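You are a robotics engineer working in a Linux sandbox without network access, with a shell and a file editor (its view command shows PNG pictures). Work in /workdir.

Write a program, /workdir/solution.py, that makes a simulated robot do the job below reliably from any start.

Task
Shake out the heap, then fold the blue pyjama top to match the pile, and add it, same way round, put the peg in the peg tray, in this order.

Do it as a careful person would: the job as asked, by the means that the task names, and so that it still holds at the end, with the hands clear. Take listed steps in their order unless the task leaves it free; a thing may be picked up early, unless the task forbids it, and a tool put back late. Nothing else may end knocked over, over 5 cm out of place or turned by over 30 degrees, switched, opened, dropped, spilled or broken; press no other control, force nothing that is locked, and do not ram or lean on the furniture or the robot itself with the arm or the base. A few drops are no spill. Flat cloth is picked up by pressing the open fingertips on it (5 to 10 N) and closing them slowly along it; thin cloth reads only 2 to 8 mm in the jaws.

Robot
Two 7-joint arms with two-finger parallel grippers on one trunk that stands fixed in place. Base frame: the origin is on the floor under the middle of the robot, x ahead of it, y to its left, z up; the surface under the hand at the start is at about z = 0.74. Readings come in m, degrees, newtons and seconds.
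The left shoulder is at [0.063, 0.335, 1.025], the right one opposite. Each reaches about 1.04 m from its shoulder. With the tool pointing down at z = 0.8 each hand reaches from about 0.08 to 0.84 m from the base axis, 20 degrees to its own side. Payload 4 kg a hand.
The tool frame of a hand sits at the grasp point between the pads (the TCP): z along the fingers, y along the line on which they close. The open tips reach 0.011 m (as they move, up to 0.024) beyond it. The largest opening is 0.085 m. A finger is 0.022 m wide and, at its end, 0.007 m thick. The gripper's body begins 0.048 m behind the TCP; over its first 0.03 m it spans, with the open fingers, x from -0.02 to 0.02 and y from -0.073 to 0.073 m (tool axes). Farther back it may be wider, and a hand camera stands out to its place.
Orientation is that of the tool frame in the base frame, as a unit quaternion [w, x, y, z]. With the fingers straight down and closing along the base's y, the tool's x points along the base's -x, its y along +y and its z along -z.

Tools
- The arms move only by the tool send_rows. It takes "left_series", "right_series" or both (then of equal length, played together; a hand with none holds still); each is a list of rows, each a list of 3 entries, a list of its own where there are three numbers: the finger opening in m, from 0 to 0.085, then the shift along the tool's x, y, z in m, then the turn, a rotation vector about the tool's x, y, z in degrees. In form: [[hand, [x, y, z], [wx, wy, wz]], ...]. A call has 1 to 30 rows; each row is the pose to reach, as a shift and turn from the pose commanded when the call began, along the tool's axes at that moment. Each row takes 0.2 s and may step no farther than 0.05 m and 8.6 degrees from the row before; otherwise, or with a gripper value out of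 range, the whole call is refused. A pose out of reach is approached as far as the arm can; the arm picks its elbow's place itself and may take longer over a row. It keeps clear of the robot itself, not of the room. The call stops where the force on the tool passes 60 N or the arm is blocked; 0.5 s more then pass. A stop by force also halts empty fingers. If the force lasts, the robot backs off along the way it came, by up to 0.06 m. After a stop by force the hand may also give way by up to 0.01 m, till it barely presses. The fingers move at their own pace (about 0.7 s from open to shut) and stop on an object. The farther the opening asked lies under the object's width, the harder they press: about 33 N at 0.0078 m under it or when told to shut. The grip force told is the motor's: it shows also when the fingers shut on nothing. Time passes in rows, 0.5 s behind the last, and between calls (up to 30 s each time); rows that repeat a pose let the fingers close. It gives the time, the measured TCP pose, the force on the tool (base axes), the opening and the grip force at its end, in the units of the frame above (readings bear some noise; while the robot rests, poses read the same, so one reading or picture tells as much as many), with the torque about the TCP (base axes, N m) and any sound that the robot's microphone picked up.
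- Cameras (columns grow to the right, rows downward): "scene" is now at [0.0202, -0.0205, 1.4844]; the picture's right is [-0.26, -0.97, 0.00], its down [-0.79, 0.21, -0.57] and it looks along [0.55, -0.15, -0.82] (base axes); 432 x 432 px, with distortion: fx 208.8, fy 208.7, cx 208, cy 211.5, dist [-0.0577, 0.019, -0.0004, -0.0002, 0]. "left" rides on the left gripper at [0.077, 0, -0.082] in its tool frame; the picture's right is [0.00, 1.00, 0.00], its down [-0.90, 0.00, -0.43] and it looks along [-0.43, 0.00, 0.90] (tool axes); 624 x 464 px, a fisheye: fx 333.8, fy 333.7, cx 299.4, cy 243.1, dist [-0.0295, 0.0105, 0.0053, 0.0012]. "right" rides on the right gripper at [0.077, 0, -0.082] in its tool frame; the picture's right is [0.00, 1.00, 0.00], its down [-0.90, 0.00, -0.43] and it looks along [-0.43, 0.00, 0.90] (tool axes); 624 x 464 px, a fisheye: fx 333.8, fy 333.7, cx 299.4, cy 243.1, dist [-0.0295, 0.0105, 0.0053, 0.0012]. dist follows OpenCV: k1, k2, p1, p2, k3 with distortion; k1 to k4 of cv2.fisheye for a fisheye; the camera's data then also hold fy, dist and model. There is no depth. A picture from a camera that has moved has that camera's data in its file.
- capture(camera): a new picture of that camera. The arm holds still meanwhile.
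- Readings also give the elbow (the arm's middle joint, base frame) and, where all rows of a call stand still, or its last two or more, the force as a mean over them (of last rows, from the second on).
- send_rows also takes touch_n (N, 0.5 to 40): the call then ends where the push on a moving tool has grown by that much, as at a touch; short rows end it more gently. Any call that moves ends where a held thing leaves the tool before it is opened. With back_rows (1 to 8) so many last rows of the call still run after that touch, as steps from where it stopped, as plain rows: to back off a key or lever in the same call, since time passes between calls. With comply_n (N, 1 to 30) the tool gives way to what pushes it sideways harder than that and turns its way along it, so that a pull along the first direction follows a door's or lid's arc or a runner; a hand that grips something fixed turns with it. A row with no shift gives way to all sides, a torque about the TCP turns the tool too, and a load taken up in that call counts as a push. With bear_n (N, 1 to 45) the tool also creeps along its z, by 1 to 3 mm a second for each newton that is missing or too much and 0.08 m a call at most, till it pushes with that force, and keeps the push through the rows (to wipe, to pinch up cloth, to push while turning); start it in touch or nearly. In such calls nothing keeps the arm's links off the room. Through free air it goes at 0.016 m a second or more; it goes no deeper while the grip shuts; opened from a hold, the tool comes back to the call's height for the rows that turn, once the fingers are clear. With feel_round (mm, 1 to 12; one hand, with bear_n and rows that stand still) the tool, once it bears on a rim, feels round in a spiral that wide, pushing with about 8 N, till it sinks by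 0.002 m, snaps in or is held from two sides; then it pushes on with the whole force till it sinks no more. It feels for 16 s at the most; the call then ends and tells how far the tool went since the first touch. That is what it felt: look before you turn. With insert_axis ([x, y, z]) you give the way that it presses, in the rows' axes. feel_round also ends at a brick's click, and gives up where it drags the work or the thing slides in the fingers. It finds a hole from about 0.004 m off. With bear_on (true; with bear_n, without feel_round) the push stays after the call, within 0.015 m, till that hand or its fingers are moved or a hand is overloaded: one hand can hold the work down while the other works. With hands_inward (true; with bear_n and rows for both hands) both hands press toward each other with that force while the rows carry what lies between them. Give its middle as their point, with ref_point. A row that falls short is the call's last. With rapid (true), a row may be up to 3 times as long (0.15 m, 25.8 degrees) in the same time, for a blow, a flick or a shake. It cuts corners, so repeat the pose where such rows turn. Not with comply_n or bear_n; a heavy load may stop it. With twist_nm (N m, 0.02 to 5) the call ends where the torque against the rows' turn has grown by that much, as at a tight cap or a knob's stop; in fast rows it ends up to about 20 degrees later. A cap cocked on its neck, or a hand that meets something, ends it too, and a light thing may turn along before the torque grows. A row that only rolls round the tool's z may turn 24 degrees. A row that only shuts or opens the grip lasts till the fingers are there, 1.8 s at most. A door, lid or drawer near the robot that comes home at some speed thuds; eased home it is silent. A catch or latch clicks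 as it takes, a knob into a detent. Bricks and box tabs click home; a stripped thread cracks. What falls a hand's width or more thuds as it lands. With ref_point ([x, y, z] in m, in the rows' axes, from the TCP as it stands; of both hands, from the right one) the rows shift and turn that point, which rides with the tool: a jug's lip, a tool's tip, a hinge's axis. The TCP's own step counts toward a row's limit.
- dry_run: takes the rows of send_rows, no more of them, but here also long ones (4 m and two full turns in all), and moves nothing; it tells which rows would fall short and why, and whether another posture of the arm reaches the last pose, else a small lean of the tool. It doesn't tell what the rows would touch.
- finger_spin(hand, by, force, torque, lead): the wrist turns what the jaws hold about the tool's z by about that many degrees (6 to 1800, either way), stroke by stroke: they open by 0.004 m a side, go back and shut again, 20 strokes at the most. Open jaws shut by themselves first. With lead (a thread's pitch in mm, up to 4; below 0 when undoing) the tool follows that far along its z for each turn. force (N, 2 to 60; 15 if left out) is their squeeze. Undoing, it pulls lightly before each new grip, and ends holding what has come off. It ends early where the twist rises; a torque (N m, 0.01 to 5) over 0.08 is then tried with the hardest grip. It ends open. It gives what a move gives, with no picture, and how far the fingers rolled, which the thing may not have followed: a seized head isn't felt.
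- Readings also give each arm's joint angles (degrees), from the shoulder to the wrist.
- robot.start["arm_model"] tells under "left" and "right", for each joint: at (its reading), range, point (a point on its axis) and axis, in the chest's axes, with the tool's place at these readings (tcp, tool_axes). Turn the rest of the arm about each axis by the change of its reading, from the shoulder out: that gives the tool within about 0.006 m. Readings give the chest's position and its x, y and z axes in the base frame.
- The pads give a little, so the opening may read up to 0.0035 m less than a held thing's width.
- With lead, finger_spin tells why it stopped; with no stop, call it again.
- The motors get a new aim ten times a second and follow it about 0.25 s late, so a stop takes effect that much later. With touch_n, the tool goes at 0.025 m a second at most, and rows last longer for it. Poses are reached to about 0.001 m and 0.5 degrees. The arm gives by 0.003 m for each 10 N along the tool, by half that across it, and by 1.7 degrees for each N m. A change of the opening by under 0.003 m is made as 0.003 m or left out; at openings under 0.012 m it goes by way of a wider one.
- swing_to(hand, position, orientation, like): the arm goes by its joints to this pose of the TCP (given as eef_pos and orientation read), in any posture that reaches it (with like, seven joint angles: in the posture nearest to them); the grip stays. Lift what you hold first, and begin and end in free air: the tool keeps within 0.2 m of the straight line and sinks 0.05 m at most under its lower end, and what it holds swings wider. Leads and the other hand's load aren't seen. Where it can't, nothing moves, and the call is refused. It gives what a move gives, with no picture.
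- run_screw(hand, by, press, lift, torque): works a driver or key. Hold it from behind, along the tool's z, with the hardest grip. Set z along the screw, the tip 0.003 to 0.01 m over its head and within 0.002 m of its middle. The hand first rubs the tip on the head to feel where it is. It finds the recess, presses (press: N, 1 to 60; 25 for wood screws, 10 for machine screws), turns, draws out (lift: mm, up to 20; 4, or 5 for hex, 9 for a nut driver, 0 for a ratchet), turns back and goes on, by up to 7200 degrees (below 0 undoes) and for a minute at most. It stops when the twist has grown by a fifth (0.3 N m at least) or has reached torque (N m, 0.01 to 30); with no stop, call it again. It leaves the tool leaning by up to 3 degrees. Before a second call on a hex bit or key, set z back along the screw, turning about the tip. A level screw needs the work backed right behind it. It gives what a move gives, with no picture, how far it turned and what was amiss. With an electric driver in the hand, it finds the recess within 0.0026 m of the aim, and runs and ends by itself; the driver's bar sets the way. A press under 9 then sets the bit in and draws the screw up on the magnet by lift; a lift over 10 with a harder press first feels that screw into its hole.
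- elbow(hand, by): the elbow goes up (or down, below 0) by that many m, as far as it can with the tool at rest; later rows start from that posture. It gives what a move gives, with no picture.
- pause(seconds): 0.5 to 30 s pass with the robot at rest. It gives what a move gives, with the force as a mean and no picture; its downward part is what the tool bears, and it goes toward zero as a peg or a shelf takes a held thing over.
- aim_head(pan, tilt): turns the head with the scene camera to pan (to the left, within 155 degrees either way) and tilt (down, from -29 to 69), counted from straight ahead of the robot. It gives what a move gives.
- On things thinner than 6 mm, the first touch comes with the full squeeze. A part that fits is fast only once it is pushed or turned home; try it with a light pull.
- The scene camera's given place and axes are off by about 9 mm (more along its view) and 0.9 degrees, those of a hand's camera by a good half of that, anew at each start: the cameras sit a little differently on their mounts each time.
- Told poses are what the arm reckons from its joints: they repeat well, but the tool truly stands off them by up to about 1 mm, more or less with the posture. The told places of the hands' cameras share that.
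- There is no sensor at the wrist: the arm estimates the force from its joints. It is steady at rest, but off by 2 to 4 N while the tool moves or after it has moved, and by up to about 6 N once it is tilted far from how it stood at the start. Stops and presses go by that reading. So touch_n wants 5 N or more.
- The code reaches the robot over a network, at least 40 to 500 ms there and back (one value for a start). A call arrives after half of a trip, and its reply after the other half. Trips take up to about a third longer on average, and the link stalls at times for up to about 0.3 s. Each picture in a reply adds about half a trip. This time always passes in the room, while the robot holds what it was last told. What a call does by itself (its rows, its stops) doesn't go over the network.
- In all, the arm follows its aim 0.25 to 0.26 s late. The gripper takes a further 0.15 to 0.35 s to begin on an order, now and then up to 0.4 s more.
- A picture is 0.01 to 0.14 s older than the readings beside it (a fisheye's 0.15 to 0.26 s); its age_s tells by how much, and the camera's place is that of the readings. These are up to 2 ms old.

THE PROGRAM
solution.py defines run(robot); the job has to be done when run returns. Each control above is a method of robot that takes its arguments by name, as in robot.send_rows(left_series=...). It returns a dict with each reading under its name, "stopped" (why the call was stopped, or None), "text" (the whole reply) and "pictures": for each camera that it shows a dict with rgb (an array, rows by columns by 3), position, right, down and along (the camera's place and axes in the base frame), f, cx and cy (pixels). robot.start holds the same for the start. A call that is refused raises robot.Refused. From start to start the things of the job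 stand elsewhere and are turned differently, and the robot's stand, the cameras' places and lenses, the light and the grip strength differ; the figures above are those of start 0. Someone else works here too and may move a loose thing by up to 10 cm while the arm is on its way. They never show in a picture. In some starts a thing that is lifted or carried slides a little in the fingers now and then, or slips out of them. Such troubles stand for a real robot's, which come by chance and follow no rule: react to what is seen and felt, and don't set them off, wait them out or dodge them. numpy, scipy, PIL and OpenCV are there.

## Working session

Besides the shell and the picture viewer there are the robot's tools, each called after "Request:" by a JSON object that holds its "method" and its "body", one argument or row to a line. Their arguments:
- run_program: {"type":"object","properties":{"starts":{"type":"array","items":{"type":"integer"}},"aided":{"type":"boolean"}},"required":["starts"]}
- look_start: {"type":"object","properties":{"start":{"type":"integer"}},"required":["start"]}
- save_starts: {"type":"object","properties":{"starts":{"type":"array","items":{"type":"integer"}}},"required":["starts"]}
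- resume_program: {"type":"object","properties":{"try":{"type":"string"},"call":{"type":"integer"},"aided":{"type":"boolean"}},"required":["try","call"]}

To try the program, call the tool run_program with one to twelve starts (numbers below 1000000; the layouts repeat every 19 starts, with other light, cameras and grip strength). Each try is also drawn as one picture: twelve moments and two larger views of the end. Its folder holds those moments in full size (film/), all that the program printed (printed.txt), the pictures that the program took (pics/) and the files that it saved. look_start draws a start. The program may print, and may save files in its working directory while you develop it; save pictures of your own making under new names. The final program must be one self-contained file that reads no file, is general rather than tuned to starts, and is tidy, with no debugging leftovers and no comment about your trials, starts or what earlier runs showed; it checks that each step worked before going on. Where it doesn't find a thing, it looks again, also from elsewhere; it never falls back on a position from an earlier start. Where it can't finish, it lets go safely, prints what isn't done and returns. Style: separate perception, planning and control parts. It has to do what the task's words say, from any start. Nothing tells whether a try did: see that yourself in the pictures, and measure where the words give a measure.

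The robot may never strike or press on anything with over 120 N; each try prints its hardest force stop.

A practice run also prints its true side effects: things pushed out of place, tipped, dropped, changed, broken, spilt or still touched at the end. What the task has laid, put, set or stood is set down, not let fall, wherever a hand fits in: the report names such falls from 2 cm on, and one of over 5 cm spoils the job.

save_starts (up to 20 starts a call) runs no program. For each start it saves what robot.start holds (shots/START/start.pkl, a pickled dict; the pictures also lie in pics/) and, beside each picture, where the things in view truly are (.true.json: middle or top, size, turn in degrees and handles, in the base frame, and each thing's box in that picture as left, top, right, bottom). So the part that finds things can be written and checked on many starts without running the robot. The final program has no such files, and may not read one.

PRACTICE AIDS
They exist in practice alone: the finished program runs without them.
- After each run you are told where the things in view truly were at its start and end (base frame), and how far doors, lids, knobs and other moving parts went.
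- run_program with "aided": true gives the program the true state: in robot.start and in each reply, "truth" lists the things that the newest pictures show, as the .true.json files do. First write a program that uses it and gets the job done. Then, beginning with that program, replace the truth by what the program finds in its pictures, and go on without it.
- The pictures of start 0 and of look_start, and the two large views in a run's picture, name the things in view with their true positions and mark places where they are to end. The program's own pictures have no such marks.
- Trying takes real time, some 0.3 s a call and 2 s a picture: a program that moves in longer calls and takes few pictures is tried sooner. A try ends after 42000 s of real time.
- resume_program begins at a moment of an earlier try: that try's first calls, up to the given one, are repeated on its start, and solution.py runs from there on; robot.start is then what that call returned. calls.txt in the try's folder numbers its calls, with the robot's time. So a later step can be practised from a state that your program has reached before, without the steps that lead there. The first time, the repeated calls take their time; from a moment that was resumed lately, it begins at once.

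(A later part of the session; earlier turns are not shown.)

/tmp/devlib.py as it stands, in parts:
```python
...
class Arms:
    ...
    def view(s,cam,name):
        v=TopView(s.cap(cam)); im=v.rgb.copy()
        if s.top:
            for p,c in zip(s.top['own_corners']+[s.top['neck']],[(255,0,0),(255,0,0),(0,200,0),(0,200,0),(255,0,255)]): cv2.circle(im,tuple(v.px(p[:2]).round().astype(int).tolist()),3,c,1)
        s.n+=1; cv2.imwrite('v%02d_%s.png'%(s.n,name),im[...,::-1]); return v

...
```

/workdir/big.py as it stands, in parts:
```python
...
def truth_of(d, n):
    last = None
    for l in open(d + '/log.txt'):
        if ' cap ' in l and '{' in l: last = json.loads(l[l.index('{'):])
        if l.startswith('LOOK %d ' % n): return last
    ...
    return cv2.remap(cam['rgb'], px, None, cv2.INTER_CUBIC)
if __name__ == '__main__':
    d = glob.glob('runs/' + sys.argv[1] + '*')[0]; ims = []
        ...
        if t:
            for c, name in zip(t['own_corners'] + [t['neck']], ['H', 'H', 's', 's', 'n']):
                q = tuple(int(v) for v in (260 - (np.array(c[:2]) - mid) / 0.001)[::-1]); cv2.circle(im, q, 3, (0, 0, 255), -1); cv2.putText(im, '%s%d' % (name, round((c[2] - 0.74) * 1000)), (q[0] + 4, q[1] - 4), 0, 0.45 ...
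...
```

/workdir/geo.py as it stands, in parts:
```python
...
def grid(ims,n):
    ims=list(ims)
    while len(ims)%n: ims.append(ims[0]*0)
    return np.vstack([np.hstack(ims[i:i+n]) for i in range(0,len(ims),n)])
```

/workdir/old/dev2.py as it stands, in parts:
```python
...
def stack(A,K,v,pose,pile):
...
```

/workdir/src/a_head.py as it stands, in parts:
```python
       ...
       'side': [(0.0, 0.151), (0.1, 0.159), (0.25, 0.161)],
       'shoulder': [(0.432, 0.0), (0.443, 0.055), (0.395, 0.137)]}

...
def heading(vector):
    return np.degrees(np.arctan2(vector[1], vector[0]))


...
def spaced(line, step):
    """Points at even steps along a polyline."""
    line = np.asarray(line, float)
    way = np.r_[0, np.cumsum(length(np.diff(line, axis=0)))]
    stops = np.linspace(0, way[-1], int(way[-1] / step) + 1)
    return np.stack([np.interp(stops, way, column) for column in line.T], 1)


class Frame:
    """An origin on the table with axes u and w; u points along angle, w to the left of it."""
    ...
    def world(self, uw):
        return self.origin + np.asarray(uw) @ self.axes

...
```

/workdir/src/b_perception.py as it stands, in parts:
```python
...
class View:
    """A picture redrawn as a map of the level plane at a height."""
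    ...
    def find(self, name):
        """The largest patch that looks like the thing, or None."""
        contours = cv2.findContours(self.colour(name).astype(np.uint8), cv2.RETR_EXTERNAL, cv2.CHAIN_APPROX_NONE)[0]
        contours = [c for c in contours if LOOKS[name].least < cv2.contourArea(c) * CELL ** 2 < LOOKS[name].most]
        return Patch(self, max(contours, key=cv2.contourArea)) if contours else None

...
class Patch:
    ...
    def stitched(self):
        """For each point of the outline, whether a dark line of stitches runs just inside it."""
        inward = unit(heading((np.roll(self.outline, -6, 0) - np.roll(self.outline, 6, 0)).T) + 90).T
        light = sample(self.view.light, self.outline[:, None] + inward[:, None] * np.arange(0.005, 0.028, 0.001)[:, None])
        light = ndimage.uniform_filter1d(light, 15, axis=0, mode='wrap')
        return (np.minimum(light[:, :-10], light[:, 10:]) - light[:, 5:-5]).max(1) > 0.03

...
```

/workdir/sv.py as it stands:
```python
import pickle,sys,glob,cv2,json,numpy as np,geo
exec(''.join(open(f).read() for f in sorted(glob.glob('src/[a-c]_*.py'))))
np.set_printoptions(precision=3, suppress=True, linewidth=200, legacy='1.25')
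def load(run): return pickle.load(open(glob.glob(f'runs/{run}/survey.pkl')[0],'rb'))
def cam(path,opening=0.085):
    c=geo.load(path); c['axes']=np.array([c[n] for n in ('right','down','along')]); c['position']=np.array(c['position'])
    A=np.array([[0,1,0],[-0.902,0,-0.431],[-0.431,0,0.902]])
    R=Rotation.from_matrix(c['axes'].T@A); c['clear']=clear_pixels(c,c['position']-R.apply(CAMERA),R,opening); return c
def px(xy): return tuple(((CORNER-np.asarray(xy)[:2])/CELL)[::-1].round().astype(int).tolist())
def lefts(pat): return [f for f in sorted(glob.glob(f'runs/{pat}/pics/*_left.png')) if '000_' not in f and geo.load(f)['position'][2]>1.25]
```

View /workdir/view/a.png

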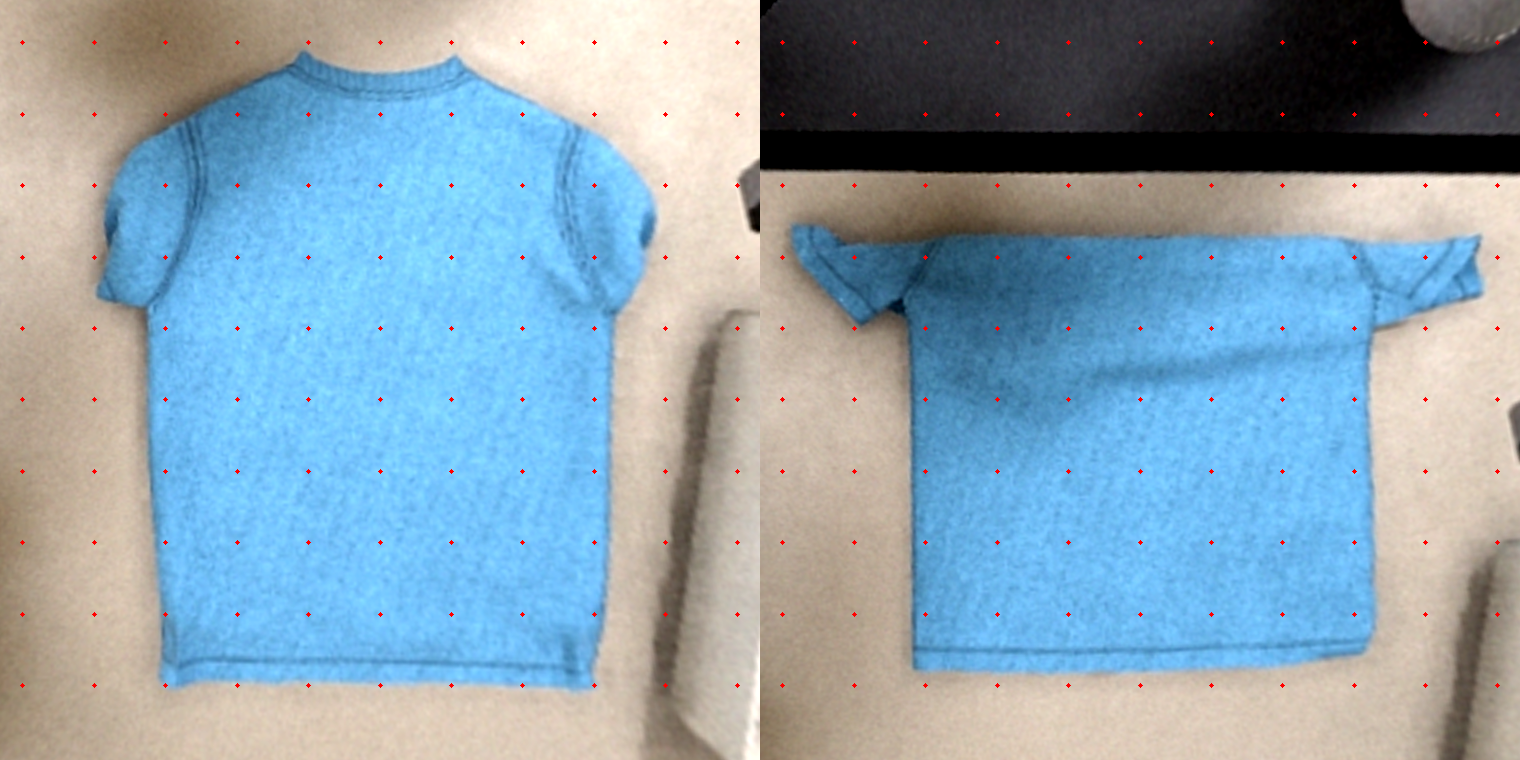

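```bash
cd /workdir && cat > data.py <<'EOF'
import sv, glob, pickle, json, numpy as np
from big import truth_of
def states(pats=('018_',), old=False):
    for pat in pats:
        for d in sorted(glob.glob('runs/' + pat + '*')):
            for f in sorted(glob.glob(d + '/look_*_top.pkl')):
                n = int(f.split('look_')[1].split('_')[0])
                if n > 5: yield d[5:].replace('start', '') + ':%d' % n, pickle.load(open(f, 'rb')), truth_of(d, n)
    if old:
        for f in sv.lefts('00[3-9]*') + sv.lefts('01[0-3]*'):
            yield f[5:].replace('/pics/', ':').replace('_left.png', '').replace('start', ''), sv.cam(f), None
EOF
cat > m1.py <<'EOF'
from sv import *
import data, time
from scipy.spatial import cKDTree
CUT2 = {'hem': [(0, 0), (0, 0.157)], 'side': [(0, 0.157), (0.265, 0.161)], 'armpit': [(0.265, 0.161), (0.25, 0.19)],
        'cuff': [(0.25, 0.19), (0.325, 0.24)], 'sleeve': [(0.325, 0.24), (0.395, 0.14)], 'shoulder': [(0.395, 0.14), (0.443, 0.055)],
        'collar': [(0.443, 0.055), (0.431, 0.028), (0.429, 0)]}
P, N, L, SD = [], [], [], []
for (name, line), side in product(CUT2.items(), (1, -1)):
    pts = spaced(line, 0.009) * (1, side); d = np.diff(pts, axis=0) * -side
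    P += list((pts[1:] + pts[:-1]) / 2); N += list(heading(d.T)); L += [name] * len(d); SD += [side] * len(d)
P, N, L, SD = map(np.array, (P, N, L, SD)); ST = np.isin(L, ['hem', 'cuff', 'collar'])
Z = P[:, 0] + 1j * P[:, 1]; TD = np.exp(1j * np.radians(N))
ttree = cKDTree(P)
def match(top):
    o = top.outline[:, 0] + 1j * top.outline[:, 1]
    t = np.roll(o, -5) - np.roll(o, 5); t /= abs(t)
    st = top.stitched(); tree = cKDTree(top.outline)
    turn = (t[::7, None] / TD[::2]).ravel(); org = (o[::7, None] - Z[::2] * turn.reshape(-1, len(Z[::2]))).ravel()
    def agree(turn, org):
        q = org[:, None] + turn[:, None] * Z
        d, i = tree.query(np.stack([q.real, q.imag], -1))
        a = np.exp(-(d / 0.012) ** 2) * np.maximum(0, (turn[:, None] * TD / t[i]).real) ** 4
        return a, i
    def score(turn, org):
        a, i = agree(turn, org)
        s = (a * np.where(st[i], np.where(ST, 2, 0.3), np.where(ST, 0.5, 1))).sum(1) * 0.009
        q = (o[::7] - org[:, None]) / turn[:, None]
        d, j = ttree.query(np.stack([q.real, q.imag], -1))
        out = ((q - Z[j]) / TD[j]).imag < 0
        return s - (np.clip(d * out - 0.015, 0, 0.04) / 0.04).sum(1) * 0.014
    s = score(turn, org); k = np.argmax(s)
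    a, i = agree(turn[k:k + 1], org[k:k + 1])
    other = s[(abs(org + turn * 0.22 - org[k] - turn[k] * 0.22) > 0.08) | (abs(np.angle(turn / turn[k])) > 0.6)].max()
    return Frame(org[k].real, org[k].imag, np.degrees(np.angle(turn[k]))), a[0], s[k], other
if __name__ == '__main__':
    ims = []
    for name, c, T in data.states(sys.argv[1:], old='old' in sys.argv):
        top = View(c, 0.004).find('top')
        if not top or top.area < 0.065: continue
        t0 = time.time(); fr, a, s, other = match(top)
        im = top.view.rgb.copy()
        for p in top.outline[top.stitched()]: cv2.circle(im, px(p), 1, (0, 0, 0), -1)
        for p, x in zip(fr.world(P), a): cv2.circle(im, px(p), 2, (int(255 * (1 - x)), int(220 * x), 0), -1)
        if T:
            for p, col in zip(T['own_corners'], [(255, 0, 255)] * 2 + [(255, 255, 0)] * 2): cv2.circle(im, px(p), 4, col, 2)
        m = px(top.middle); im = np.pad(im, ((160, 160), (160, 160), (0, 0)))[m[1]:m[1] + 320, m[0]:m[0] + 320].copy()
        cv2.putText(im, '%s %.2f/%.2f A%.3f' % (name, s, other, top.area), (3, 15), 0, 0.5, (200, 0, 0), 2); ims.append(im)
    print(len(ims), time.time() - t0)
    cv2.imwrite('view/a.png', geo.grid(ims, 5)[..., ::-1])
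EOF
python3 m1.py 018_ old
```

```text
Traceback (most recent call last):
  File "/workdir/m1.py", line 38, in <module>
    top = View(c, 0.004).find('top')
          ~~~~^^^^^^^^^^
  File "<string>", line 148, in __init__
sv.Failed: the camera does not show the table
```

View /workdir/view/a.png

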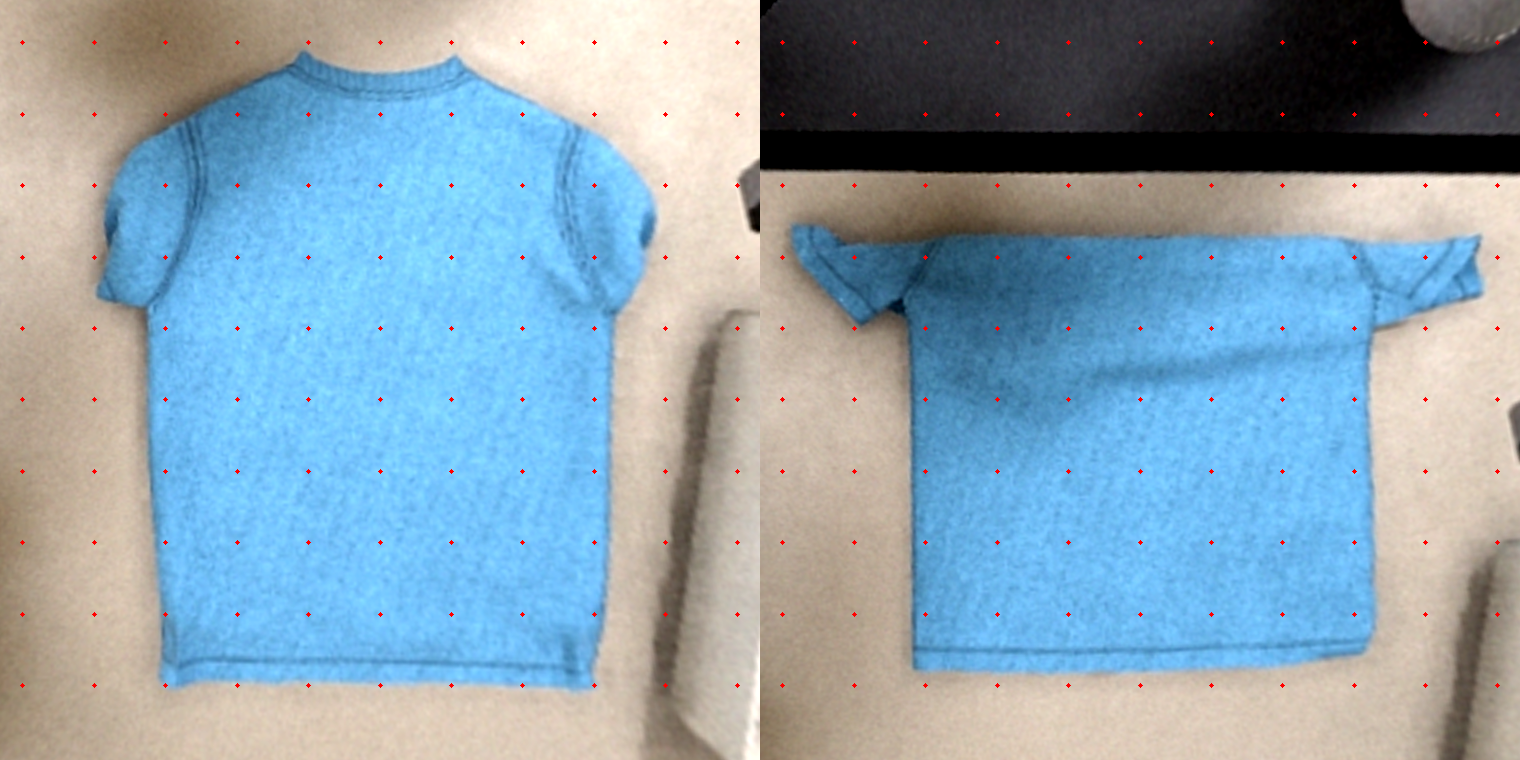

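```bash
cd /workdir && sed -i "s/sv.lefts('00\[3-9\]\*')/sv.lefts('00[6-9]*')/" data.py && python3 m1.py 018_ old
```

```text
38 0.8461945056915283
```

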